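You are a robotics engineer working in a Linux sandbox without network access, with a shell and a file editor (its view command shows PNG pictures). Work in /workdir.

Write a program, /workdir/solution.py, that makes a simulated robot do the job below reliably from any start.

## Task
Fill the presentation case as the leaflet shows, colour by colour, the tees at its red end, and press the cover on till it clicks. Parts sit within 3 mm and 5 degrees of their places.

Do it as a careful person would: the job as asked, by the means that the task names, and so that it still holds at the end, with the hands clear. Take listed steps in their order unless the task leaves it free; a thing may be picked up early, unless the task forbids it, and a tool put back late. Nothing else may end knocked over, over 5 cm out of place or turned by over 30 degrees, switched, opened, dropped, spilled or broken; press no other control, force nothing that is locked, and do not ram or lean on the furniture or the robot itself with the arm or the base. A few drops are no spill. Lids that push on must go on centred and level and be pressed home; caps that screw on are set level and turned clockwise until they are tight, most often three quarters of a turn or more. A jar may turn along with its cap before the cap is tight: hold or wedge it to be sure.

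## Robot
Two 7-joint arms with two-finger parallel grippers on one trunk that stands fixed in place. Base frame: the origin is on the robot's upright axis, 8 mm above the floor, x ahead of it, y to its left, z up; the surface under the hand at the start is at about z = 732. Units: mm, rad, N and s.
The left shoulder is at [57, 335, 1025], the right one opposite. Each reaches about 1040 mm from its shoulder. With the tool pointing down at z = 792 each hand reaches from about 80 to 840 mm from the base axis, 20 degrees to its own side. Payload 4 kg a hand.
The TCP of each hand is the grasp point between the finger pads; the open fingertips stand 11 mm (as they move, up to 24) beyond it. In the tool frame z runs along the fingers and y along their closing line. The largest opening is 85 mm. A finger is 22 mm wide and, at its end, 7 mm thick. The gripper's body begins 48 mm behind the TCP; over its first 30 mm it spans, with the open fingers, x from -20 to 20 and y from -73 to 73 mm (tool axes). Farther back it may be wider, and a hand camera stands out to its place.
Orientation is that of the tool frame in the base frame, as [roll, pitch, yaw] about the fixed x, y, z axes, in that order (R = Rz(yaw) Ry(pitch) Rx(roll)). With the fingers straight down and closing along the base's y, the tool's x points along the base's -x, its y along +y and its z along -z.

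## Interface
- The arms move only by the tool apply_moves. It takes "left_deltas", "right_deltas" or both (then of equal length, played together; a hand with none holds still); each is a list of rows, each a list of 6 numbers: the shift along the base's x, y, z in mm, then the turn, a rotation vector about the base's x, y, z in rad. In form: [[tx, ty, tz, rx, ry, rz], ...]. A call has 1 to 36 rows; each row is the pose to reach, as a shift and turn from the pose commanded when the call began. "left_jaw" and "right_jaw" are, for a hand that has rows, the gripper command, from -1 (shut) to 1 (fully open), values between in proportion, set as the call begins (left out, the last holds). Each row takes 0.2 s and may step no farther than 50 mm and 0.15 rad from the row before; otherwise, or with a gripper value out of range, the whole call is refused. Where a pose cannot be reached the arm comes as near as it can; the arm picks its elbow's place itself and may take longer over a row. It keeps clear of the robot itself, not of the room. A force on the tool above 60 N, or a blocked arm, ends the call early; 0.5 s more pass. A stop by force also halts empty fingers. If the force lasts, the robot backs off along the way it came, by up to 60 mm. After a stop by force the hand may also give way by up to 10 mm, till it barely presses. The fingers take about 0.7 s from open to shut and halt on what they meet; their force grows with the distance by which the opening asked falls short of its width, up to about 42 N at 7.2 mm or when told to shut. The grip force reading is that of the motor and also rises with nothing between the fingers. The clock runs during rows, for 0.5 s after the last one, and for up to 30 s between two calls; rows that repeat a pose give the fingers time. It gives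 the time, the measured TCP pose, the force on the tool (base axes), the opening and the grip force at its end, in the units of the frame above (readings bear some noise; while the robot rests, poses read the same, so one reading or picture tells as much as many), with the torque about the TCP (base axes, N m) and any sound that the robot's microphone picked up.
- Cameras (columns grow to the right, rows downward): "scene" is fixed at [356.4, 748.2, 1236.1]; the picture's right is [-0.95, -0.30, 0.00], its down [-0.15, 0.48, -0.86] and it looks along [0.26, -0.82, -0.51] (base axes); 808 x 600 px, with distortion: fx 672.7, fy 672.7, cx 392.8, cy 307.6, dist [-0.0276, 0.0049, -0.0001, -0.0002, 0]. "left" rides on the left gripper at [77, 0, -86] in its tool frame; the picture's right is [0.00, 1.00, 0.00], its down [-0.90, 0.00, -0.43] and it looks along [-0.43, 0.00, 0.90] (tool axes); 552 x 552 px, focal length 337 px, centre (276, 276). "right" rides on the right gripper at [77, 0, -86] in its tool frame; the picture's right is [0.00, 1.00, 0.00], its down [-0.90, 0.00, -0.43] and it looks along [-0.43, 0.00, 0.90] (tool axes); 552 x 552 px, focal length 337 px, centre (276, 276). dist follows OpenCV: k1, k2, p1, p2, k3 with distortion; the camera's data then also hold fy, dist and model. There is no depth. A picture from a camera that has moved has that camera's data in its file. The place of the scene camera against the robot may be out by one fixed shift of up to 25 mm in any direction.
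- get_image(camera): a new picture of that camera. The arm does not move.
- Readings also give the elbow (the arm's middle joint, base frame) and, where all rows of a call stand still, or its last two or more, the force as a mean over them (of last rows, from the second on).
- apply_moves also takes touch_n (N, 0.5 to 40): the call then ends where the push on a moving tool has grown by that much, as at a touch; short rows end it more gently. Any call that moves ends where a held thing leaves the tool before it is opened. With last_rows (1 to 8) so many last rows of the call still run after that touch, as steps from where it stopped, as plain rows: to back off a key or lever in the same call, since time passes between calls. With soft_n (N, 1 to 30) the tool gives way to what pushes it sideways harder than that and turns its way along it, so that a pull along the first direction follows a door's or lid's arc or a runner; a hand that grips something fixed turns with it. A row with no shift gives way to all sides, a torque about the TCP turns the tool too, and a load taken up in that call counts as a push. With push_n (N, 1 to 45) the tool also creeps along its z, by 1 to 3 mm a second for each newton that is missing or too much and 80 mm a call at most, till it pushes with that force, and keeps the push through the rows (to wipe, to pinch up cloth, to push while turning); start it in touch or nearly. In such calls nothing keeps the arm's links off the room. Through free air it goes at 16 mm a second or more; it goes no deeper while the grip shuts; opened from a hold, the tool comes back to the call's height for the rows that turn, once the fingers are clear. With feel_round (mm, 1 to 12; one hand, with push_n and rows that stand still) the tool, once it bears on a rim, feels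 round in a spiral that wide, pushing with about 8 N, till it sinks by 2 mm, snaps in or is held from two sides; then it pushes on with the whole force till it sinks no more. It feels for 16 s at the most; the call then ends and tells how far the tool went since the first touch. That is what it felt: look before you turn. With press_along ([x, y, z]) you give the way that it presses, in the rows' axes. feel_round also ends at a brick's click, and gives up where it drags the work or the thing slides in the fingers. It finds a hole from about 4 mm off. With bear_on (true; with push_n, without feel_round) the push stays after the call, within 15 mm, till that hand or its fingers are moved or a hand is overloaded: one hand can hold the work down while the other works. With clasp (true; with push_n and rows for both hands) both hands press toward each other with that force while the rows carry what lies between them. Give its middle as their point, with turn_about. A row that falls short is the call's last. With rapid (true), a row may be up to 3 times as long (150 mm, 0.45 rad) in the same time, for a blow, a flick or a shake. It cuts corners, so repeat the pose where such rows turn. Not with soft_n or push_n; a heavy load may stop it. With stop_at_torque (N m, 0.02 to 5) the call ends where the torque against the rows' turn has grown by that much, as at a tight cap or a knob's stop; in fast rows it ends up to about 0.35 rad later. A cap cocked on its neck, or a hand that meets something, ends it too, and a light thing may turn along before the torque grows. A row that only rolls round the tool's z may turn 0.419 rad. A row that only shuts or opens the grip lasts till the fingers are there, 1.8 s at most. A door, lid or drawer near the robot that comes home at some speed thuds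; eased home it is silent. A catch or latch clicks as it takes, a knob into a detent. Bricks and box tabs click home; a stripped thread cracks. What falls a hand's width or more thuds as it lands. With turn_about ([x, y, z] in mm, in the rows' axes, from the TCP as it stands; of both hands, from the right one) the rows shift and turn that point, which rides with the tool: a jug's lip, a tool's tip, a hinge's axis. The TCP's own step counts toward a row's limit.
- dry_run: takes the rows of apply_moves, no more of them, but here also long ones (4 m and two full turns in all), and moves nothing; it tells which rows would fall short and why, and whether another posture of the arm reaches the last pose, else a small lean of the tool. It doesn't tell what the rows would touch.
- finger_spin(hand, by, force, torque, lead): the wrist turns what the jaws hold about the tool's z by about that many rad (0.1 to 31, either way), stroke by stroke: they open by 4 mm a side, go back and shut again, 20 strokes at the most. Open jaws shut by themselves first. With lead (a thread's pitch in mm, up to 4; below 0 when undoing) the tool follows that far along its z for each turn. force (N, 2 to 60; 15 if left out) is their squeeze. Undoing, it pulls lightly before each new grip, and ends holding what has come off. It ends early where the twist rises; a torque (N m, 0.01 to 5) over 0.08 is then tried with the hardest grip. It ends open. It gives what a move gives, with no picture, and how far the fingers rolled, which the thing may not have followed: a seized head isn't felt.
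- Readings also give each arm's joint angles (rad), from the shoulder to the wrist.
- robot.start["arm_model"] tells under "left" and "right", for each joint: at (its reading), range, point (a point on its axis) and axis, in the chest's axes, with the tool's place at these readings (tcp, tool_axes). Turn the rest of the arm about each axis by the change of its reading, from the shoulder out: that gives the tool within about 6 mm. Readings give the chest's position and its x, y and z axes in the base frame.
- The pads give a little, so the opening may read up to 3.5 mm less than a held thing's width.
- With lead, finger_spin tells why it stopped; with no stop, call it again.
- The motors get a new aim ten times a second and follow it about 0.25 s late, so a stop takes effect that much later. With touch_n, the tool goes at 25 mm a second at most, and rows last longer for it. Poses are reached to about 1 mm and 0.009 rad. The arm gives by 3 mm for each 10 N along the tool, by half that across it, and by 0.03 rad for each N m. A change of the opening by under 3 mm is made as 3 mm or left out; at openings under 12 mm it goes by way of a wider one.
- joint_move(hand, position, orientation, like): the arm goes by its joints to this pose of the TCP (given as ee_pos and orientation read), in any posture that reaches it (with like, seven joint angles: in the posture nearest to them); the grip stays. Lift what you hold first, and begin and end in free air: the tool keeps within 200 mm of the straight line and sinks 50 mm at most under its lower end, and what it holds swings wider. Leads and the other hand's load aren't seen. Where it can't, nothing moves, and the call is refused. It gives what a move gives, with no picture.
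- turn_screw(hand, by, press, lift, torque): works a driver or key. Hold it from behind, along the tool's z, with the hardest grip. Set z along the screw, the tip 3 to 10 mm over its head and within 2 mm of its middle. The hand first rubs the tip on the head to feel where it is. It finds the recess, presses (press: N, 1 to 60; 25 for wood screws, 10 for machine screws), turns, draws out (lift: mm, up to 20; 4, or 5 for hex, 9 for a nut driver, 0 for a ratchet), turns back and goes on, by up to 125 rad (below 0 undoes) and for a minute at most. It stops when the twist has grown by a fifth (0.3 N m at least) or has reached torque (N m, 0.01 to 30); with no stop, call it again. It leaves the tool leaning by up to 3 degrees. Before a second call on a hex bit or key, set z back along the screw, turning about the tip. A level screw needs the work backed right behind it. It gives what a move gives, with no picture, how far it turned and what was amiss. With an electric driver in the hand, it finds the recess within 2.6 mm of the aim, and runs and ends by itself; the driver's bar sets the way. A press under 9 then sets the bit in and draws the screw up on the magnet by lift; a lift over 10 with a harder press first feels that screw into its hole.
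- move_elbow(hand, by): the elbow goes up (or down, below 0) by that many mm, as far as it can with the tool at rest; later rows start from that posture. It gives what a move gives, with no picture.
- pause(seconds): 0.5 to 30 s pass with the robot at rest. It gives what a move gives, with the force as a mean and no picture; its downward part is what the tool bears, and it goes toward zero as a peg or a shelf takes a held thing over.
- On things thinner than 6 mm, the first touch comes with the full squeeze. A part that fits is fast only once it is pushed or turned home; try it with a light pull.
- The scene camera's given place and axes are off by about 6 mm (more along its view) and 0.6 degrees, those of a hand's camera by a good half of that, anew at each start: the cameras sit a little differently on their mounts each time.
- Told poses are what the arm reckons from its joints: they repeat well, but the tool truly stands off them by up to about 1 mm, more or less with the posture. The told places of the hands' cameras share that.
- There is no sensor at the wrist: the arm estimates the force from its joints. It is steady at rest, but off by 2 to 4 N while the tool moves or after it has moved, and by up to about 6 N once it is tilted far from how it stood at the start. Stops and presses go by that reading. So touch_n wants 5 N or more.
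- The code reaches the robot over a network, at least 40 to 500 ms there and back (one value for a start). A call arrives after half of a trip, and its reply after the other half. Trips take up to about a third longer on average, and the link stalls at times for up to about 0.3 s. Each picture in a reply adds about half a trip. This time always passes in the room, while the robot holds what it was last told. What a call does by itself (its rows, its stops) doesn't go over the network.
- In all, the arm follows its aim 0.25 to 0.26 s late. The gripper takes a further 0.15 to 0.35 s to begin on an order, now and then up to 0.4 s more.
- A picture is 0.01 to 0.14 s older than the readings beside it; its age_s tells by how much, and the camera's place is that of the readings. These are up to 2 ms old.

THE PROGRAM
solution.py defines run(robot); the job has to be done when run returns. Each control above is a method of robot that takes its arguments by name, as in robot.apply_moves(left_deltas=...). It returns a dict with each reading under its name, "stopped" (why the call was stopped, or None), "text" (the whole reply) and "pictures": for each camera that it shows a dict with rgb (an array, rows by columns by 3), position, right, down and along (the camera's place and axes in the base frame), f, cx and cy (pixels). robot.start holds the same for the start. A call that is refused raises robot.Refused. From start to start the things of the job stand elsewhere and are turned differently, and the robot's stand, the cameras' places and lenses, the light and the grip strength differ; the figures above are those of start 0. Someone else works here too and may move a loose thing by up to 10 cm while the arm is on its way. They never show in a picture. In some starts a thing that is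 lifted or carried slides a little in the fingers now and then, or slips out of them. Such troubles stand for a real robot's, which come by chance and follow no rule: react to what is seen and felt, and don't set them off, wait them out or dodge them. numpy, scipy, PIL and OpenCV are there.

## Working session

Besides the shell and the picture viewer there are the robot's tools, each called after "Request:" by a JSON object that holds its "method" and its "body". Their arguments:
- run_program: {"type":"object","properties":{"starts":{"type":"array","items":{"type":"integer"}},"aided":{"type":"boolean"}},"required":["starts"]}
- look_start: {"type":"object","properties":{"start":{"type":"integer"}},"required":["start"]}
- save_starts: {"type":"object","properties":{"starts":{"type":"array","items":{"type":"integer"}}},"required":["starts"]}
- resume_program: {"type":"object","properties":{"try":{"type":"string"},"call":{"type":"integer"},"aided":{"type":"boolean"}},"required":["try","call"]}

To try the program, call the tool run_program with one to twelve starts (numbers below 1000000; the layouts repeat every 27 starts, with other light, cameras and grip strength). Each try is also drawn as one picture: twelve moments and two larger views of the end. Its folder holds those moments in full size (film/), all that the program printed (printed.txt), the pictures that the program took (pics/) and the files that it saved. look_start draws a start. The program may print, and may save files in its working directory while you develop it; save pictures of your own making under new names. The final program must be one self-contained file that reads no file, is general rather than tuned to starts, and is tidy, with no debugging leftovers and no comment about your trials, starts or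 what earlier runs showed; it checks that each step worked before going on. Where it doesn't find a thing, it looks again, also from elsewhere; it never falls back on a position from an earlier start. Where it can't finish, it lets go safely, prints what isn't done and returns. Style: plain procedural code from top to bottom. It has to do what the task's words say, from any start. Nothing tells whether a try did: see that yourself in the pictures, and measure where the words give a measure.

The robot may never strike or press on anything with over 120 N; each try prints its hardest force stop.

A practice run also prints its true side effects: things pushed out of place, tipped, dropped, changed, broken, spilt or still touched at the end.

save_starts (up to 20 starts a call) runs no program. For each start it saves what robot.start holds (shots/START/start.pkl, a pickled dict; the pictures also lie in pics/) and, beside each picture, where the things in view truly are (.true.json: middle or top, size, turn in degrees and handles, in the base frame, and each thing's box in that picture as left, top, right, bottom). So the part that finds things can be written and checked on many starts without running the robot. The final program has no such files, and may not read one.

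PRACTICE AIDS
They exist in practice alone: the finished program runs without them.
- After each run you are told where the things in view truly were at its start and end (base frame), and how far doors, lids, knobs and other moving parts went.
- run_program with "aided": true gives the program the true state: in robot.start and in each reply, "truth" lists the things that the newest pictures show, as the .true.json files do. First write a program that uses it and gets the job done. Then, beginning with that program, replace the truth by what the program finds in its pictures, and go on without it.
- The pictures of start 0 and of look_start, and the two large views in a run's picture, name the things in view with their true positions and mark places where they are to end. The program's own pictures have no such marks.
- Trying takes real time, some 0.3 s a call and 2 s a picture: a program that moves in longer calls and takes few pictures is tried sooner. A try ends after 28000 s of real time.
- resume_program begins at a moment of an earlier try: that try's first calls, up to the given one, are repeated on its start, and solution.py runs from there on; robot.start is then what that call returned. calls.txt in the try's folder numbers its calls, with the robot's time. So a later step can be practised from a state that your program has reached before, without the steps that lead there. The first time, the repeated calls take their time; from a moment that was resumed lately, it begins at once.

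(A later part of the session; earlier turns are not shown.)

```bash
cd /workdir && ls && ls src runs && wc -l src/*.py && cat src/a_base.py src/b_arm.py
```

```text
dv.py
lib0.py
mont.py
pics
runs
shots
solution.py
src
start0
t1.py
t2.py
t3.py
t4.py
t5.py
tmp
tr.py
runs:
003_start0
004_start0
005_start0
006_start0
007_start0
008_start0

src:
a_base.py
b_arm.py
c_shapes.py
d_fit.py
dev.py
e_colour.py
f_move.py
g_find.py
x0.py
x1.py
x2.py
x3.py
x4.py
  101 src/a_base.py
  179 src/b_arm.py
  118 src/c_shapes.py
  173 src/d_fit.py
   25 src/dev.py
   23 src/e_colour.py
  121 src/f_move.py
  134 src/g_find.py
   15 src/x0.py
   35 src/x1.py
   19 src/x2.py
   18 src/x3.py
    8 src/x4.py
  969 total
"""Fills the golf gift case in the leaflet's order and presses its cover on.

Poses are 4 x 4 matrices in the base frame; lengths are in mm and angles in rad.
"""
import itertools

import cv2
import numpy as np
from scipy.ndimage import gaussian_filter1d
from scipy.optimize import least_squares
from scipy.spatial.transform import Rotation

HANDS = ("left", "right")
OTHER = {"left": "right", "right": "left"}
SIDE = {"left": 1.0, "right": -1.0}
UP = np.array([0.0, 0.0, 1.0])

# What the program knows in this run: the robot, its readings and the things found.
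W = {}


# ------------------------------------------------------------------ geometry

def norm(v):
    return float(np.linalg.norm(v))


def unit(v):
    v = np.asarray(v, float)
    return v / np.maximum(np.linalg.norm(v, axis=-1, keepdims=True), 1e-12)


def wrap(angle):
    return (angle + np.pi) % (2 * np.pi) - np.pi


def turn(vector):
    return cv2.Rodrigues(np.asarray(vector, float))[0]


def turn_of(matrix):
    return Rotation.from_matrix(matrix).as_rotvec()


def heading(yaw):
    return np.array([np.cos(yaw), np.sin(yaw), 0.0])


def bearing(v):
    return float(np.arctan2(v[1], v[0]))


def angle_between(a, b):
    return float(np.arccos(np.clip(unit(a) @ unit(b), -1, 1)))


def swing(a, b):
    """The shortest turn that takes direction a to direction b."""
    return turn(unit(np.cross(a, b)) * angle_between(a, b))


def frame(origin=(0, 0, 0), axes=None):
    pose = np.eye(4)
    pose[:3, 3] = origin
    if axes is not None:
        pose[:3, :3] = axes
    return pose


def level(origin, yaw):
    return frame(origin, turn(UP * yaw))


def inverse(pose):
    return frame(-pose[:3, :3].T @ pose[:3, 3], pose[:3, :3].T)


def carry(pose, points):
    return np.asarray(points, float) @ pose[:3, :3].T + pose[:3, 3]


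def shifted(pose, shift):
    return frame(pose[:3, 3] + shift, pose[:3, :3])


def nudged(pose, change):
    """The pose after a shift and a turn (six numbers) in its own axes."""
    return pose @ frame(change[:3], turn(change[3:6]))


def tool_axes(yaw, lean=0.0, toward=None):
    """Fingers down, the camera looking along yaw, the fingertips leaning toward a bearing."""
    upright = turn(UP * yaw) @ np.diag([-1.0, 1.0, -1.0])
    return turn(np.cross(heading(yaw if toward is None else toward), UP) * lean) @ upright


def yaw_and_lean(axes):
    """Splits the tool's axes into the yaw of tool_axes and the lean as a rotation vector."""
    lean = swing(-UP, axes[:, 2])
    return bearing(-(lean.T @ axes)[:, 0]), turn_of(lean)


# ------------------------------------------------------------------ the arms

def command(name, **arguments):
    reply = getattr(W["robot"], name)(**arguments)
    if "left_ee_pos" in reply:
        W["reading"] = reply
    return reply


def tcp(hand):
    axes = Rotation.from_euler("xyz", W["reading"][hand + "_orientation"]).as_matrix()
    return frame(W["reading"][hand + "_ee_pos"], axes)


def opening(hand):
    return W["reading"][hand + "_grip_width"]


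def force(hand):
    return np.array(W["reading"][hand + "_contact_force"], float)


def finger_reach(width):
    """How far the fingertips stand beyond the TCP at an opening."""
    return np.sqrt(57.1 ** 2 - (width / 2 - 5.5) ** 2) - 32.8


def joints(hand):
    return np.array(W["reading"][hand + "_joint angles"], float)


def link_turn(spin, bend):
    c, s, cb, sb = np.cos(spin), np.sin(spin), np.cos(bend), np.sin(bend)
    return np.array([[c * cb, -s, c * sb], [s * cb, c, s * sb], [-sb, 0.0, cb]])


def learn_arm(hand):
    """Shoulder, link lengths, joint senses and ranges, from the robot's own arm model."""
    start = W["robot"].start
    model = start["arm_model"][hand]
    points = np.array(model["point"] + [model["tcp"]]) + start["chest position"]
    links = np.diff(points[[0, 1, 3, 5, 7]], axis=0)
    sense = np.ones(7)
    sense[::2] = np.sign(np.sum(np.array(model["axis"])[::2] * links, axis=1))
    W["arms"][hand] = arm = {"shoulder": np.r_[points[0, :2], points[1, 2]], "sense": sense, "flange": np.eye(3),
                             "links": np.linalg.norm(links[1:], axis=1), "range": np.array(model["range"])}
    arm["flange"] = arm_pose(hand, model["at"])[:3, :3].T @ np.array(model["tool_axes"]).T


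def arm_pose(hand, angles):
    """The TCP's pose at these joint angles, good to a centimetre or two."""
    arm = W["arms"][hand]
    angles = angles * arm["sense"]
    point, axes = arm["shoulder"], np.eye(3)
    for k, length in enumerate(arm["links"]):
        axes = axes @ link_turn(angles[2 * k], angles[2 * k + 1])
        point = point + axes[:, 2] * length
    return frame(point, axes @ link_turn(angles[6], 0.0) @ arm["flange"])


def wrist_span(hand, pose):
    arm = W["arms"][hand]
    return pose[:3, 3] - pose[:3, 2] * arm["links"][2] - arm["shoulder"]


def spare_reach(hand, pose):
    return W["arms"][hand]["links"][:2].sum() - norm(wrist_span(hand, pose))


def posture(hand, pose):
    """Joint angles for a pose with the elbow up and out and every joint off its ends, or None."""
    if spare_reach(hand, pose) < 5:
        return None
    arm = W["arms"][hand]
    span = wrist_span(hand, pose)
    upper, lower = arm["links"][:2]
    way = unit(span)
    along = (upper ** 2 - lower ** 2 + span @ span) / (2 * norm(span))
    for swivel in (0.5, 0.7, 0.3, 0.9, 0.1, 1.1, -0.1, 1.3, -0.3):
        out = turn(-way * SIDE[hand] * swivel) @ unit(UP - way * way[2])
        elbow = way * along + out * np.sqrt(max(upper ** 2 - along ** 2, 0.0))
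        axes, angles = np.eye(3), []
        for link in (elbow, span - elbow, pose[:3, 2]):
            angles += [bearing(link @ axes), angle_between(link, axes[:, 2])]
            axes = axes @ link_turn(*angles[-2:])
        angles = arm["sense"] * (angles + [bearing((axes.T @ pose[:3, :3] @ arm["flange"].T)[:, 0])])
        room = np.minimum(angles - arm["range"][:, 0], arm["range"][:, 1] - angles)
        if np.all(room > [0.2, 0.2, 0.2, 0.1, 0.3, 0.12, 0.15]):
            return angles
    return None


def rows_to(hand, poses):
    now = tcp(hand)
    return [[float(x) for x in np.r_[p[:3, 3] - now[:3, 3], turn_of(p[:3, :3] @ now[:3, :3].T)]]
            for p in poses]


def play(hand, poses, width=None, **options):
    """Runs the hand through the poses; tells whether it got through without a stop."""
    if width is not None:
        options[hand + "_jaw"] = float(np.clip(width / 42.5 - 1, -1, 1))
    for first in range(0, len(poses), 22):
        rows = rows_to(hand, poses[first:first + 22])
        lead = int(max(norm(rows[0][:3]) / 49, norm(rows[0][3:]) / 0.147))
        if lead > 2:
            return False
        rows = [[x * k / (lead + 1) for x in rows[0]] for k in range(1, lead + 1)] + rows
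        if command("apply_moves", **{hand + "_deltas": rows}, **options)["stopped"]:
            return False
    return True


def between(a, b, step=35.0):
    """Poses along the straight way from a (left out) to b."""
    shift, spin = b[:3, 3] - a[:3, 3], turn_of(b[:3, :3] @ a[:3, :3].T)
    count = int(max(norm(shift) / step, norm(spin) / 0.1)) + 1
    return [frame(a[:3, 3] + shift * u, turn(spin * u) @ a[:3, :3]) for u in np.arange(1, count + 1) / count]


def line(hand, goal, step=35.0, width=None, **options):
    return play(hand, between(tcp(hand), goal, step) + [goal], width, **options)


def jaws(hand, width, rows=4):
    play(hand, [tcp(hand)] * rows, width)
    return opening(hand)


def within_reach(hand, pose, spare=10.0):
    """The pose, leant outward about the TCP as far as the arm needs to reach it."""
    outward = heading(bearing(pose[:3, 3] - W["arms"][hand]["shoulder"]))
    for _ in range(110):
        if spare_reach(hand, pose) >= spare:
            break
        pose = frame(pose[:3, 3], turn(np.cross(outward, UP) * 0.01) @ pose[:3, :3])
    return pose


def spin_to(hand, goal):
    """The turn about the vertical that leads to the goal without winding the last joint to its end."""
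    first, last = joints(hand), posture(hand, goal)
    way = [] if last is None else [arm_pose(hand, first + (last - first) * u) for u in np.linspace(0, 1, 16)]
    yaws = np.unwrap([yaw_and_lean(pose[:3, :3])[0] for pose in [tcp(hand)] + way + [goal]])
    return yaws[-1] - yaws[0]


def route(hand, goal, height, pull=0.0):
    """Closely spaced poses: up to the height, across (bowed toward the robot by pull) and down to the goal."""
    start = tcp(hand)
    a, b = (shifted(pose, UP * max(height - pose[2, 3], 0.0)) for pose in (start, goal))
    (yaw, lean_a), (_, lean_b) = yaw_and_lean(a[:3, :3]), yaw_and_lean(b[:3, :3])
    spin = spin_to(hand, goal)
    across = [frame(a[:3, 3] * (1 - u) + b[:3, 3] * u - [pull * np.sin(np.pi * u), 0, 0],
                    turn(lean_a * (1 - u) + lean_b * u) @ tool_axes(yaw + spin * u))
              for u in np.linspace(0, 1, 50)]
    return [start] + [within_reach(hand, pose, 6.0) for pose in between(start, a, 15) + across + between(b, goal, 15)]


def paced(poses, speed=1.0):
    """Rows along closely spaced poses that start and end gently."""
    effort = [max(norm(b[:3, 3] - a[:3, 3]) / 46, norm(turn_of(b[:3, :3] @ a[:3, :3].T)) / 0.14, 1e-6) / speed
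              for a, b in zip(poses, poses[1:])]
    run = np.r_[0, np.cumsum(effort)]
    count = int(run[-1]) + 3
    pace = np.minimum(np.minimum(np.arange(1, count + 1), np.arange(count, 0, -1)), 3)
    rows = []
    for place in np.interp(np.cumsum(pace) / pace.sum() * run[-1], run, np.arange(len(run))):
        k = min(int(place), len(poses) - 2)
        step = inverse(poses[k]) @ poses[k + 1]
        rows.append(nudged(poses[k], np.r_[step[:3, 3], turn_of(step[:3, :3])] * (place - k)))
    return rows


def is_at(hand, goal, distance=4.0):
    gap = inverse(goal) @ tcp(hand)
    return norm(gap[:3, 3]) < distance and norm(turn_of(gap[:3, :3])) < distance / 80
```

```bash
cd /workdir && cat src/c_shapes.py src/d_fit.py src/e_colour.py
```

```text
# ------------------------------------------------------------------ shapes
# A shape is a list of convex pieces, each a cloud of corner points, at nominal size.
# The whole set is scaled by one factor, which is measured on the insert.

def box(x0, x1, y0, y1, z0, z1):
    return np.array(list(itertools.product((x0, x1), (y0, y1), (z0, z1))), float)


def slab(length, width, z0, z1, x=0.0, y=0.0):
    return box(x - length / 2, x + length / 2, y - width / 2, y + width / 2, z0, z1)


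def ring(radius, x=0.0, y=0.0, z=0.0, count=20):
    angles = np.arange(count) * 2 * np.pi / count
    return np.c_[x + radius * np.cos(angles), y + radius * np.sin(angles), np.full(count, z)]


def lathe(profile, y=0.0):
    """A turned shape about z, from (height, radius) pairs."""
    return [np.r_[ring(r0, 0.0, y, z0), ring(r1, 0.0, y, z1)]
            for (z0, r0), (z1, r1) in zip(profile, profile[1:]) if z1 > z0]


# Case, cover and tee block have their origin under their middle, with x along their length.
# The case's x points to its red end.
FLOOR, RIM = 8.0, 30.0
CASE = [slab(245, 141, 0, FLOOR), slab(229.5, 125.5, FLOOR, RIM - 0.3)]
RED_WALL = box(108, 115, -63, 63, FLOOR, RIM)
COVER, HANDLE = slab(239, 135, 0, 73), slab(54, 12.5, 73, 90.5)
BLOCK_TOP, BLOCK_END_HOLE = 24.0, 88.0
BLOCK = slab(225, 44, 0, BLOCK_TOP)

# The insert's origin is the middle of its top; x points to the tee end.
INSERT, TAB = slab(214, 110, FLOOR - RIM, 0), slab(11, 28, 0, 20, 56, -8)
POCKETS = [(x, y) for y in (27, -27) for x in (-78, -28, 22)]
SOCKETS = {"repairer": (56, 38), "pink tee": (84, 39), "yellow tee": (84, 13),
           "blue tee": (84, -13), "red tee": (84, -39)}
INSERT_MARKS = ([ring(16.2, x, y, count=36) for x, y in POCKETS] + [ring(2.45, 56, y) for y in (31, 45)]
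                + [ring(2.9, 84, y) for y in (-39, -13, 13, 39)]
                + [slab(10.9, 12.8, 0.2, 0.2, 99, y) for y in (-39, -13, 13, 39)])

# Tees and repairer have their origin at the shoulder, with z up to the head.
SPIKE, BALL = 20.0, 21.35
HEADS = {"repairer": 34.0, "pink tee": 36.0, "yellow tee": 30.0, "blue tee": 24.0, "red tee": 18.0}
TEES = [name for name in HEADS if name != "repairer"]
REPAIRER = [slab(6, 21.5, 0, 33.7)] + [piece for y in (-7, 7) for piece in lathe([(-SPIKE, 0.7), (-13, 2), (0, 2)], y)]

# The leaflet's origin is the middle of its foot; z runs up its sloping face.
LEAFLET = box(0, 60, -200, 200, 0, 315)

# What the cameras look for: per thing, the shapes that show in each colour (None: any edge).
MODELS = {"insert": {None: INSERT_MARKS}, "case": {"wood": CASE, "red": [RED_WALL]},
          "cover": {"wood": [HANDLE], None: [COVER]}, "block": {"wood": [BLOCK]}, "repairer": {None: REPAIRER}}
MODELS.update({name: {name.split()[0]: lathe([(-SPIKE, 0.6), (-13, 2.5), (0, 2.5), (0, 6), (2, 6), (6, 4.5),
                                              (HEADS[name] - 10, 4.5), (HEADS[name] - 6, 5.8), (HEADS[name], 6.05)])}
               for name in TEES})

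# What stands in the way of hands and cameras: per kind, boxes and the radius of their edges.
SOLIDS = {"insert": ([INSERT, TAB], 0), "case": (CASE, 0), "cover": ([COVER, HANDLE], 0), "block": ([BLOCK], 0),
          "repairer": ([slab(7, 22, -SPIKE, 34)], 2), "leaflet": ([LEAFLET], 0),
          "ball": ([slab(2 * BALL, 2 * BALL, -BALL, BALL)], BALL)}
SOLIDS.update({name: ([slab(12, 12, -SPIKE + 4, HEADS[name])], 4) for name in TEES})


def kind(name):
    return "ball" if "ball" in name else name


def sized(pose, scale=None):
    return pose @ np.diag([scale or W["scale"]] * 3 + [1.0])


def pieces_of(name, pose):
    return [carry(sized(pose), piece) for piece in SOLIDS[kind(name)][0]]


def distance_to(names, points):
    """Each point's distance to the nearest of these things; below zero inside one."""
    nearest = np.full(np.shape(points)[:-1], 500.0)
    for name in names:
        pieces, radius = SOLIDS[kind(name)]
        local = carry(inverse(W["at"][name]), points) / W["scale"]
        for piece in pieces:
            beyond = np.abs(local - piece.mean(axis=0)) - np.ptp(piece, axis=0) / 2 + radius
            distance = np.linalg.norm(np.maximum(beyond, 0), axis=-1) + np.minimum(beyond.max(axis=-1), 0) - radius
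            nearest = np.minimum(nearest, distance * W["scale"])
    return nearest


def all_but(*names):
    return [name for name in W["at"] if name not in names]


def gripper_shape(width):
    """The hand as boxes in the tool frame, from the fingertips back; the last four are behind its camera."""
    tip, half = finger_reach(width), width / 2
    finger = [box(-11, 11, half, half + 7.5, tip - 38, tip),
              box(-8, 8, half, half + 13, tip - 38, tip - 7),
              box(-14, 14, half, half + 22, tip - 50, tip - 36),
              box(-20, 20, half, half + 34, tip - 62, tip - 48),
              box(-20, 20, 5, min(half + 56, 73), -80, tip - 60)]
    fingers = [piece * [1, side, 1] for piece in finger for side in (1, -1)]
    return fingers + [box(-20, 20, -20, 20, -80, -48), box(-40, 40, -42, 42, -330, -74),
                      box(-56, -34, -16, 16, -125, -82), box(62, 104, -16, 16, -116, -76),
                      box(38, 85, -48, 48, -200, -125)]


def gripper_points(width):
    """Points over the hand's surface, closest together on the fingers."""
    points = []
    for number, piece in enumerate(gripper_shape(width)):
        low, high = piece.min(axis=0), piece.max(axis=0)
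        counts = ((high - low) / (4.5 if number < 4 else 12 if number < 8 else 25)).astype(int) + 2
        grid = np.stack(np.meshgrid(*map(np.linspace, low, high, counts)), -1).reshape(-1, 3)
        points.append(grid[((grid == low) | (grid == high)).any(axis=1)])
    return np.concatenate(points)


# ------------------------------------------------------------------ cameras and outline fitting

def take_view(hand):
    picture = command("get_image", camera=hand)["pictures"][hand]
    return make_view(hand, picture, opening(hand), tcp(hand))


def make_view(hand, picture, width, tool):
    return {"hand": hand, "rgb": cv2.GaussianBlur(np.asarray(picture["rgb"], np.float32), (0, 0), 0.6),
            "told": frame(picture["position"], np.c_[picture["right"], picture["down"], picture["along"]]),
            "f": picture["f"], "centre": np.array([picture["cx"], picture["cy"]]) - 0.5,
            "width": width, "tool": tool, "masks": {}, "held": dict(W["held"])}


def eye(view):
    """The camera's pose, corrected for how it truly sits on its mount."""
    return nudged(view["told"], W["mount"][view["hand"]])


def project(view, points):
    seen = carry(inverse(eye(view)), points)
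    return seen[..., :2] / np.maximum(seen[..., 2:], 5.0) * view["f"] + view["centre"]


def rays(view, pixels):
    flat = (np.asarray(pixels, float) - view["centre"]) / view["f"]
    return unit(np.concatenate([flat, np.ones_like(flat[..., :1])], -1) @ eye(view)[:3, :3].T)


def at_height(view, pixels, z):
    """Where the rays through pixels meet the level z."""
    origin, ways = eye(view)[:3, 3], rays(view, pixels)
    return origin + ways * (z - origin[2]) / np.minimum(ways[..., 2:], -0.02)


def sample(image, pixels):
    grid = np.asarray(pixels, np.float32)
    rows = grid.reshape(len(grid), -1, 2)
    values = cv2.remap(image, rows, None, cv2.INTER_LINEAR, borderMode=cv2.BORDER_REPLICATE)
    return values.reshape(grid.shape[:-1] + image.shape[2:])


def grown(mask, pixels):
    kernel = cv2.getStructuringElement(cv2.MORPH_ELLIPSE, (2 * abs(pixels) + 1,) * 2)
    return (cv2.dilate if pixels > 0 else cv2.erode)(mask.astype(np.uint8), kernel)


def silhouette(view, pieces):
    mask = np.zeros(view["rgb"].shape[:2], np.uint8)
    for piece in pieces:
        hull = cv2.convexHull(np.clip(project(view, piece) * 8, -1e5, 1e5).astype(np.int32))
        cv2.fillConvexPoly(mask, hull, 1, shift=3)
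    return mask


def blind_spots(view, sought=None):
    """Pixels taken up by the hand itself, by what it holds (unless that is sought) and by the border."""
    hand = [carry(view["tool"], piece) for piece in gripper_shape(view["width"])[:-4]]
    mask = grown(silhouette(view, hand), 2 if W["mount"][view["hand"]].any() else 14)
    name, grip = view["held"].get(view["hand"], (sought, None))
    if name not in (sought, "cover"):
        mask |= grown(silhouette(view, pieces_of(name, view["tool"] @ grip)), 4)
    mask[:3], mask[-3:], mask[:, :3], mask[:, -3:] = 1, 1, 1, 1
    return mask


def in_sight(view, points, name):
    """Which points of a thing no other thing hides from the camera."""
    steps = 1.5 * 1.3 ** np.arange(17)
    way = points[:, None] + unit(eye(view)[:3, 3] - points)[:, None] * steps[:, None]
    near = [other for other in all_but(name, "cover", "leaflet") if distance_to([other], way[::8]).min() < 40]
    return np.all(distance_to(near, way) > np.minimum(steps * 0.15 - 0.7, 1.5), axis=1)


def outline(view, shape, pose, blind):
    """Points (in the shape's frame) along its visible outline, and the outward normals in the picture."""
    points, normals, owners, hulls = [], [], [], []
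    for number, piece in enumerate(shape):
        pixels = project(view, carry(pose, piece))
        order = cv2.convexHull(pixels.astype(np.float32), returnPoints=False)[:, 0]
        order = np.r_[order, order[0]]
        sides = np.diff(pixels[order], axis=0)
        outward = unit(sides[:, ::-1] * [1, -1])
        run = np.r_[0, np.cumsum(np.linalg.norm(sides, axis=1))]
        count = int(np.clip(run[-1] / 2, 8, 60 + run[-1] ** 0.5 * 4))
        place = np.interp((np.arange(count) + 0.5) / count * run[-1], run, np.arange(len(run)))
        side = np.minimum(place.astype(int), len(sides) - 1)
        share = (place - side)[:, None]
        points.append(piece[order[side]] * (1 - share) + piece[order[side + 1]] * share)
        normals.append(outward[side])
        owners.append(np.full(count, number))
        hulls.append((outward, np.sum(outward * pixels[order[:-1]], axis=1)))
    points, normals, owners = map(np.concatenate, (points, normals, owners))
    pixels = project(view, carry(pose, points))
    keep = sample(blind, pixels) == 0
    for number, (outward, offset) in enumerate(hulls):
        keep &= (owners == number) | (((pixels + 0.3 * normals) @ outward.T - offset).max(axis=1) > 0)
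    return points[keep], normals[keep]


def find_edges(view, pixels, normals, reach, colour):
    """Searches along each normal for where the colour ends (or, with None, for any edge)."""
    steps = np.arange(-reach - 3, reach + 3.1, 0.5)
    along = normals[:, ::-1] * [1, -1]
    grid = (pixels[:, None, None] + normals[:, None, None] * steps[:, None, None]
            + along[:, None, None] * np.array([[-0.8], [0.0], [0.8]]))
    profile = sample(view["rgb"], grid).mean(axis=2)
    slope = np.linalg.norm(gaussian_filter1d(profile, 1.3, axis=1, order=1), axis=2) * 2
    weight = np.exp(-0.7 * (steps / reach) ** 2) * (np.abs(steps) <= reach)
    rows = np.arange(len(pixels))
    found = np.ones(len(pixels), bool)
    if colour:
        inside = sample(colour_mask(view, colour).astype(np.float32), grid).mean(axis=2)
        fall = -gaussian_filter1d(inside, 3.0, axis=1, order=1) * 7.5
        rough = np.argmax(fall * weight, axis=1)
        found = fall[rows, rough] > 0.4
        weight = np.exp(-0.5 * ((steps - steps[rough][:, None]) / 1.6) ** 2)
    peaks = np.zeros_like(slope)
    peaks[:, 1:-1] = slope[:, 1:-1] * ((slope[:, 1:-1] >= slope[:, :-2]) & (slope[:, 1:-1] > slope[:, 2:]))
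    best = np.clip(np.argmax(np.sqrt(peaks) * weight, axis=1), 1, len(steps) - 2)
    before, top, after = (slope[rows, best + k] for k in (-1, 0, 1))
    offset = steps[best] + np.clip(0.25 * (after - before) / np.maximum(2 * top - before - after, 1e-6), -0.3, 0.3)
    return pixels + normals * offset[:, None], found & (peaks[rows, best] > 1.5)


def match_outlines(views, name, model, pose, reach):
    """Pairs the outlines of a model with edges; also counts the points looked for."""
    matches, sought = [], 0
    for view in views:
        blind = blind_spots(view, name)
        for colour, shape in model.items():
            points, normals = outline(view, shape, pose(view), blind)
            if len(points):
                places = carry(pose(view), points)
                edges, found = find_edges(view, project(view, places), normals, reach, colour)
                seen = in_sight(view, places, name)
                sought += seen.sum()
                matches.append((view, points[seen & found], normals[seen & found], edges[seen & found]))
    return matches, sought


def misfit(matches, pose):
    return np.concatenate([np.zeros(0)] + [np.sum((project(view, carry(pose(view), points)) - edges) * normals, axis=1)
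                                           for view, points, normals, edges in matches])


def softened(errors, width):
    """Residuals whose squares grow only slowly past width, so that wrong edges count little."""
    return np.sign(errors) * width * np.sqrt(np.log1p((errors / width) ** 2))


def fit(views, name, guess, freedom, reaches=(8, 4, 2), model=None, held=False):
    """Moves a thing's pose until its outlines lie on the pictures' edges.

    freedom is how far each of the six pose numbers may be expected to change. With held, the
    pose is in the tool frame. Gives the pose and the share of the outline that fits.
    """
    freedom = np.array(freedom, float)
    spread = np.diag(freedom)[:, freedom > 0]

    def posed(x):
        pose = sized(nudged(guess, spread @ x))
        return lambda view: view["tool"] @ pose if held else pose

    x = np.zeros(spread.shape[1])
    for reach in reaches:
        matches, sought = match_outlines(views, name, model or MODELS[name], posed(x), reach)
        if sum(len(match[1]) for match in matches) < 12:
            return guess, 0.0
        x = least_squares(lambda x: np.r_[softened(misfit(matches, posed(x)), reach / 4), x], x, max_nfev=25).x
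    return nudged(guess, spread @ x), float(np.sum(np.abs(misfit(matches, posed(x))) < 1.3)) / sought


# ------------------------------------------------------------------ colours

# name: middle hue and spread in degrees, least saturation, least brightness
HUES = {"green": (153, 34, 0.35, 0.08), "blue": (219, 15, 0.62, 0.17), "red": (358, 16, 0.5, 0.15),
        "pink": (326, 30, 0.22, 0.3), "yellow": (58, 19, 0.55, 0.25), "orange": (19, 16, 0.42, 0.45)}


def colour_mask(view, colour):
    if colour not in view["masks"]:
        if "hsv" not in view:
            view["hsv"] = cv2.cvtColor(view["rgb"] / 255, cv2.COLOR_RGB2HSV)
        hue, saturation, value = cv2.split(view["hsv"])
        if colour == "wood":
            red, green, blue = cv2.split(view["rgb"])
            mask = (red > 1.1 * blue + 2) & (red > 0.92 * green)
        else:
            middle, spread, least_saturation, least_value = HUES[colour]
            mask = ((np.abs((hue - middle + 180) % 360 - 180) < spread)
                    & (saturation > least_saturation) & (value > least_value))
        view["masks"][colour] = mask.astype(np.uint8)
    return view["masks"][colour]
```

```bash
cd /workdir && cat src/f_move.py src/g_find.py src/dev.py src/x4.py; cat mont.py tr.py dv.py t5.py
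```

```text
# ------------------------------------------------------------------ getting about

def clearance(pose, points, *ignored):
    return float(distance_to(all_but(*ignored), carry(pose, points)).min())


def load_points(hand):
    if hand not in W["held"]:
        return np.zeros((0, 3))
    corners = np.concatenate(pieces_of(*W["held"][hand]))
    return ((corners[:, None] + corners[None]) / 2).reshape(-1, 3)


def safe_route(hand, goal, width):
    """The lowest route on which the hand and its load keep clear of the table and all known things."""
    points = np.r_[gripper_points(max(width, opening(hand)))[::3], load_points(hand)]

    def room(pose):
        return min(clearance(pose, points), carry(pose, points)[:, 2].min() - W["table"] - 25)

    wanted = min(18.0, room(tcp(hand)) - 2, room(goal) - 2)
    lowest = max(tcp(hand)[2, 3], goal[2, 3])
    if norm((goal - tcp(hand))[:2, 3]) > 120 or abs(spin_to(hand, goal)) > 1.0:
        hang = max(pose[2, 3] - carry(pose, points)[:, 2].min() for pose in (tcp(hand), goal))
        lowest = max(lowest, W["table"] + 105 + hang)
    tried = []
    for rise, pull in ((0, 0), (35, 0), (0, 70), (70, 70), (120, 140)):
        poses = route(hand, goal, lowest + rise, pull)
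        tried.append((min(room(pose) for pose in poses[::2]), poses))
        if tried[-1][0] >= wanted:
            break
    return max(tried, key=lambda entry: entry[0])[1]


def unwind(hand, goal):
    """Takes the arm, well above the table, to an easy posture over the goal."""
    height = W["table"] + 260
    line(hand, within_reach(hand, shifted(tcp(hand), UP * max(height - tcp(hand)[2, 3], 0.0))))
    above = within_reach(hand, shifted(goal, UP * max(height - goal[2, 3], 0.0)), 20.0)
    angles = posture(hand, above)
    try:
        command("joint_move", hand=hand, position=above[:3, 3].tolist(),
                orientation=Rotation.from_matrix(above[:3, :3]).as_euler("xyz").tolist(),
                **({} if angles is None else {"like": angles.tolist()}))
    except W["robot"].Refused as refusal:
        print("No joint move for the", hand, "arm:", refusal)


def travel(hand, goal, width=None, alone=True):
    """Takes a hand through the air to a pose; with alone, the other hand makes way first."""
    if alone:
        park(OTHER[hand])
    W["parked"].discard(hand)
    for attempt in range(3):
        if attempt:
            unwind(hand, goal if attempt == 1 else rest_pose(hand))
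        play(hand, paced(safe_route(hand, goal, width or 0.0)), width)
        if is_at(hand, goal):
            return
    raise RuntimeError("the %s hand can't get to %s" % (hand, np.round(goal[:3, 3])))


def rest_pose(hand):
    return frame([400, 500 * SIDE[hand], W["table"] + 270], tool_axes(0.9 * SIDE[hand]))


def park(hand):
    if hand not in W["parked"]:
        upright = frame(rest_pose(hand)[:3, 3], tool_axes(yaw_and_lean(tcp(hand)[:3, :3])[0]))
        travel(hand, rest_pose(hand) if posture(hand, upright) is None else upright, alone=False)
        W["parked"].add(hand)


def pose_cost(hand, pose, points, ignored, lift):
    """How awkward a pose is that the hand comes down to from lift above; infinite where it won't do."""
    if min(spare_reach(hand, pose), spare_reach(hand, shifted(pose, UP * lift))) < 9:
        return np.inf
    angles = posture(hand, pose)
    if angles is None or posture(hand, shifted(pose, UP * lift)) is None:
        return np.inf
    room = min(clearance(shifted(pose, UP * rise), points, *ignored) for rise in (0, 8))
    if room < 0.3:
        return np.inf
    strain = max(abs(angles[6]) - 2.5, 0) + max(abs(angles[5]) - 1.7, 0) + max(0.3 - abs(angles[5]), 0)
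    return 6 / (min(room, 12) + 0.5) - 0.48 + 2 * strain + 0.05 * abs(angles[6] - joints(hand)[6])


def easiest(hand, options, points, ignored=(), lift=0.0):
    """The best of the (cost, pose) options, with its whole cost; the pose is None if none will do."""
    best = (np.inf, None)
    for cost, pose in sorted(options, key=lambda option: option[0]):
        if cost >= best[0]:
            break
        cost += pose_cost(hand, pose, points, ignored, lift)
        if cost < best[0]:
            best = (cost, pose)
    return best


def look_at(hand, point, distance, yaw=None, lean=0.0, aside=0.0):
    """A view of a point from about that distance, yaw and lean, as near to them as the arm allows."""
    yaw = yaw_and_lean(tcp(hand)[:3, :3])[0] if yaw is None else yaw
    options = []
    for spin, tip, back in itertools.product((0, -0.3, 0.3, -0.7, 0.7, -1.4, 1.4), (0, -0.2, 0.2), (0, 40, 100)):
        offset = frame([0.55 * (distance + back) - 33, aside, -distance - back])
        pose = frame(point, tool_axes(yaw + spin, lean + tip))
        outward = np.cross(heading(bearing(pose[:3, 3] - W["arms"][hand]["shoulder"])), UP)
        for stretch in np.arange(0, 0.8, 0.08):
            leant = frame(point, turn(outward * stretch) @ pose[:3, :3]) @ offset
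            if spare_reach(hand, leant) > 12:
                options.append((abs(spin) / 2 + 2 * abs(tip) + back / 50 + 3 * stretch, leant))
                break
    width = None if hand in W["held"] else 85.0
    points = np.r_[gripper_points(85.0)[::3], load_points(hand)]
    pose = easiest(hand, options, np.r_[points, points + [0, 0, 20]])[1]
    if pose is None:
        raise RuntimeError("the %s hand can't look at %s" % (hand, np.round(point)))
    travel(hand, pose, width)
    return take_view(hand)


# ------------------------------------------------------------------ finding things

AREA = np.array([[150.0, -620.0], [990.0, 600.0]])
FLAT = [8, 8, 0.7, 0, 0, 0.1]


def survey(hand, spots=((400, 230), (690, 230))):
    """Pictures of the hand's half of the table from high up."""
    views = []
    for x, y in spots:
        spot = [x, y * SIDE[hand], W["table"] + 290]
        options = [(abs(yaw), within_reach(hand, frame(spot, tool_axes(yaw * SIDE[hand])), 15.0))
                   for yaw in (0.1, 0.3, 0.6, 0.9)]
        travel(hand, easiest(hand, options, np.zeros((1, 3)))[1], None if hand in W["held"] else 85.0)
        views.append(take_view(hand))
    return views


def grid_at(z, cell, area=AREA):
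    x, y = np.meshgrid(*(np.arange(low, high, cell) for low, high in area.T), indexing="ij")
    return np.dstack([x, y, np.full_like(x, z)])


def plan_view(views, colour, grid):
    """A colour as the views show it on a level grid: 1 where it is, -1 where it isn't, 0 where unseen."""
    total, weights = 0.0, 1e-6
    for view in views:
        pixels = np.clip(project(view, grid), -5, 5000)
        weight = (sample(blind_spots(view), pixels) == 0) * unit(eye(view)[:3, 3] - grid)[..., 2] ** 12
        total += weight * (2 * sample(colour_mask(view, colour).astype(np.float32), pixels) - 1)
        weights += weight
    return (total / weights).astype(np.float32)


def oblongs(views, colour, length, width, height, count=3):
    """The likeliest poses on the table of an oblong patch of colour that lies at a height above it."""
    cell = float(np.clip(width / 10, 2.0, 5.0))
    grid = grid_at(W["table"] + height * W["scale"], cell)
    plan = plan_view(views, colour, grid)
    half, border = np.array([length, width]) * W["scale"] / 2, 4 * cell
    span = int((norm(half) + border) / cell) + 1
    offsets = np.dstack(np.mgrid[-span:span + 1, -span:span + 1]) * cell
    yaws = np.arange(36) * np.pi / 36
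    scores = []
    for yaw in yaws:
        beyond = (np.abs(offsets @ turn(UP * yaw)[:2, :2]) - half).max(axis=2)
        inside, around = beyond < 0, (beyond > cell) & (beyond < border)
        kernel = (inside / inside.sum() - around / around.sum()) / 2
        scores.append(cv2.filter2D(plan, -1, kernel.astype(np.float32), borderType=cv2.BORDER_CONSTANT))
    best, best_yaw = np.max(scores, axis=0), yaws[np.argmax(scores, axis=0)]
    poses = []
    while len(poses) < count and best.max() > 0.4:
        place = np.unravel_index(np.argmax(best), best.shape)
        poses.append(level([*grid[place][:2], W["table"]], best_yaw[place]))
        best[np.linalg.norm(grid - grid[place], axis=2) < length / 2] = 0
    return poses


def best_fit(fits, least):
    pose, share = max(fits, key=lambda entry: entry[1], default=(None, 0.0))
    return pose if share >= least else None


def half_turned(pose):
    return nudged(pose, [0, 0, 0, 0, 0, np.pi])


def fullest_view(views, name, pose):
    """The view that shows most of a thing, and among equals the one most nearly above it."""
    corners = np.concatenate(pieces_of(name, pose)[-1:] if name == "cover" else pieces_of(name, pose))
    points = ((corners[:, None] + corners[None]) / 2).reshape(-1, 3)
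    return max(views, key=lambda view: np.mean((sample(blind_spots(view), project(view, points)) == 0)
                                               & in_sight(view, points, name))
               + 0.3 * unit(eye(view)[:3, 3] - pose[:3, 3])[2])


def find_insert(views):
    fits = []
    for pose in oblongs(views, "green", 214, 110, 22, 2):
        pose = shifted(pose, UP * 24 * W["scale"])
        view = [fullest_view(views, "insert", pose)]
        for shape in ([INSERT], [slab(214, 110, 0, 0)]):
            rough = fit(view, "insert", pose, [15, 15, 15, 0, 0, 0.2], (16, 8, 4), {"green": shape})[0]
            fits += [fit(view, "insert", guess, [8, 8, 8, 0, 0, 0.1], (9, 6, 4, 2))
                     for guess in (rough, half_turned(rough))]
    return best_fit(fits, 0.7)


def calibrate(hand):
    """Finds how the hand's camera sits on its mount, and the insert's pose and size, from seven views."""
    spin = W["arms"][hand]["sense"][6] * np.sign(joints(hand)[6])
    yaw = yaw_and_lean(tcp(hand)[:3, :3])[0]
    matches = []
    for distance, turned, lean, aside in ((170, 0, 0, -70), (130, 0, 0, 80), (80, 0.7, 0.35, 0), (110, 1.4, -0.4, 0),
                                          (110, 1.5, 0, 65), (110, 2.3, 0, -65), (70, 2.3, 0.2, 0)):
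        view = look_at(hand, carry(W["at"]["insert"], [15, 0, 0]), distance, yaw + spin * turned, lean, aside)
        pose, share = fit([view], "insert", W["at"]["insert"], [8, 8, 8, 0.02, 0.02, 0.1], (12, 8, 5, 3, 2))
        pose = pose if share > 0.85 else find_insert([view])
        if pose is None or (matches and has_moved(pose, W["at"]["insert"], 14)):
            raise RuntimeError("the insert is not where it was")
        W["at"]["insert"] = level(pose[:3, 3], bearing(pose[:3, 0]))
        pose = sized(fit([view], "insert", pose, [8, 8, 8, 0.05, 0.05, 0.05], (3, 2))[0])
        matches += match_outlines([view], "insert", MODELS["insert"], lambda _: pose, 2)[0]
    solve_mount(hand, matches)


def has_moved(pose, before, distance):
    return np.linalg.norm(carry(pose, INSERT) - carry(before, INSERT), axis=1).max() > distance


def solve_mount(hand, matches):
    first = not W["mount"][OTHER[hand]].any()
    spread = np.array([3] * 3 + [0.008] * 3 + [20, 20, 20, 0.1, 0.05 if first else 0.0003])

    def insert_pose(x):
        return nudged(W["at"]["insert"], np.r_[x[6:9], 0, 0, x[9]])

    def residuals(x):
        W["mount"][hand] = (x[:11] * spread)[:6]
        pose = sized(insert_pose(x[:11] * spread), W["scale"] + x[10] * spread[10])
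        errors = [misfit([match], lambda _: shifted(pose, 0.25 * wobble))
                  for match, wobble in zip(matches, x[11:].reshape(-1, 3))]
        return np.r_[0.4 * softened(np.concatenate(errors), 1.0), x]

    x = least_squares(residuals, np.zeros(11 + 3 * len(matches))).x
    if np.std(residuals(x)[:-len(x)]) > 0.25 or np.abs(x[11:]).max() > 8:
        W["mount"][hand] = np.zeros(6)
        raise RuntimeError("the views of the insert don't agree")
    W["at"]["insert"] = insert_pose(x[:11] * spread)
    if first:
        W["scale"] += x[10] * spread[10]
        W["table"] = W["at"]["insert"][2, 3] - (RIM - FLOOR) * W["scale"]


# ---- development only
import pickle
LOG=[]
_command=command
def command(name,**a):
    r=_command(name,**a)
    W['ncall']=W.get('ncall',0)+1
    LOG.append((W['ncall'],name,a,{k:v for k,v in r.items() if k!='pictures'}))
    if name!='get_image':
        extra=[l for l in r['text'].split('\n') if not l.startswith(('left_','right_','chest','t:','left joints','right joints'))]
        if extra or r['stopped']: print('  [%d]'%W['ncall'],r['stopped'],extra)
    return r
def dump(name,x): pickle.dump(x,open(name+'.pkl','wb'))
np.set_printoptions(precision=2,suppress=True,linewidth=200)
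VIEWS=[]
_make_view=make_view
def make_view(hand,picture,width,tool):
    v=_make_view(hand,picture,width,tool)
    VIEWS.append(dict(hand=hand,picture=picture,width=width,tool=tool,held=dict(W['held']),call=W.get('ncall'),at={k:p.copy() for k,p in W['at'].items()},truth=LOG[-1][3].get('truth') if LOG else None)); v['n']=len(VIEWS)-1
    return v
def dump_all():
    dump('views',VIEWS);dump('log',LOG);dump('state',{k:W[k] for k in W if k not in('robot','views')})
def init(robot):
    W.update(robot=robot,reading=robot.start,arms={},mount={h:np.zeros(6) for h in HANDS},scale=0.96,table=740.,at={},held={},parked=set()); [learn_arm(h) for h in HANDS]
def run(robot):
    init(robot)
    try:
        views=survey('right')+survey('left')
        W['at']['insert']=find_insert(views)
        calibrate('left')
        print(W['scale'],W['table'],W['at']['insert'][:3,3],W['mount']['left']*[1,1,1,1e3,1e3,1e3])
    finally: dump_all()
import sys,cv2,numpy as np
def mont(files,out,cols,scale=1.0,labels=None):
    ims=[cv2.imread(f) if isinstance(f,str) else f for f in files]
    ims=[cv2.resize(i,None,fx=scale,fy=scale,interpolation=cv2.INTER_AREA if scale<1 else cv2.INTER_CUBIC) for i in ims]
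    h=max(i.shape[0] for i in ims);w=max(i.shape[1] for i in ims)
    rows=(len(ims)+cols-1)//cols
    M=np.zeros((rows*h,cols*w,3),np.uint8)
    for k,i in enumerate(ims):
        i=i.copy()
        if labels: cv2.putText(i,str(labels[k]),(5,20),0,0.7,(0,255,255),2)
        M[k//cols*h:k//cols*h+i.shape[0],k%cols*w:k%cols*w+i.shape[1]]=i
    cv2.imwrite(out,M)
import json,pickle,numpy as np
def truth(s):
    out={}
    for c in ['scene','left','right']:
        for t in json.load(open(f'shots/{s}/pics/000_{c}.true.json'))['things']:
            out[(t['name'],tuple(t['centre']))]=t
    return list(out.values())
from solution import *
from mont import mont
def sd(v,shape,P,e):
    o=[]
    for p in shape:
        px=project(v,carry(P,p)); h=px[cv2.convexHull(px.astype(np.float32),returnPoints=False)[:,0]]
        n=unit((np.roll(h,-1,0)-h)[:,::-1]*[1,-1]); o.append((e@n.T-np.sum(n*h,1)).max(1))
    return np.min(o,0)
def shapefit(vs,f,x0,sig,reaches=(6,4,3,2,2)):
    x0=np.array(x0,float);x=x0.copy();sig=np.array(sig,float)
    for r in reaches:
        M=[(k,m) for k,(c,s,P) in enumerate(f(x)) for m in match_outlines(vs,{c:s},lambda v:sized(P),r,[blind_spots(v) for v in vs])[0] if len(m[1])]
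        def res(y):
            F=f(x0+y*sig); return np.r_[softened(np.concatenate([sd(m[0],F[k][1],sized(F[k][2]),m[3]) for k,m in M]),r/4),y]
        s=least_squares(res,(x-x0)/sig,max_nfev=15,diff_step=None); x=x0+s.x*sig
    print('rms',np.std(s.fun),len(s.fun)); return x
def draw(v,items,size=480,pad=15):
    px=np.concatenate([project(v,carry(sized(P),p)) for c,s,P in items for p in s]); lo=np.maximum(px.min(0)-pad,0); hi=np.minimum(px.max(0)+pad,552); k=size/(hi-lo).max()
    im=cv2.warpAffine(v['rgb'][...,::-1].astype(np.uint8),np.array([[k,0,-lo[0]*k],[0,k,-lo[1]*k]]),(size,size),flags=cv2.INTER_CUBIC)
    for c,s,P in items:
        p,n=outline(v,s,sized(P),blind_spots(v))
        for q in (project(v,carry(sized(P),p))-lo)*k: cv2.circle(im,(int(round(q[0])),int(round(q[1]))),1,(0,255,0),-1)
    return im
from solution import *
from tr import *
import types,time
for s in range(0,12):
    st=pickle.load(open(f'shots/{s}/start.pkl','rb')); init(types.SimpleNamespace(start=st)); t=time.time()
    P=find_insert([make_view(h,st['pictures'][h],85,tcp(h)) for h in HANDS]); T=[x for x in truth(s) if x['name']=='green insert'][0]
    print(s,None if P is None else (P[:3,3]-T['centre'],round(np.degrees(bearing(P[:3,0]))-T['yaw'],1)),round(time.time()-t,1))
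```

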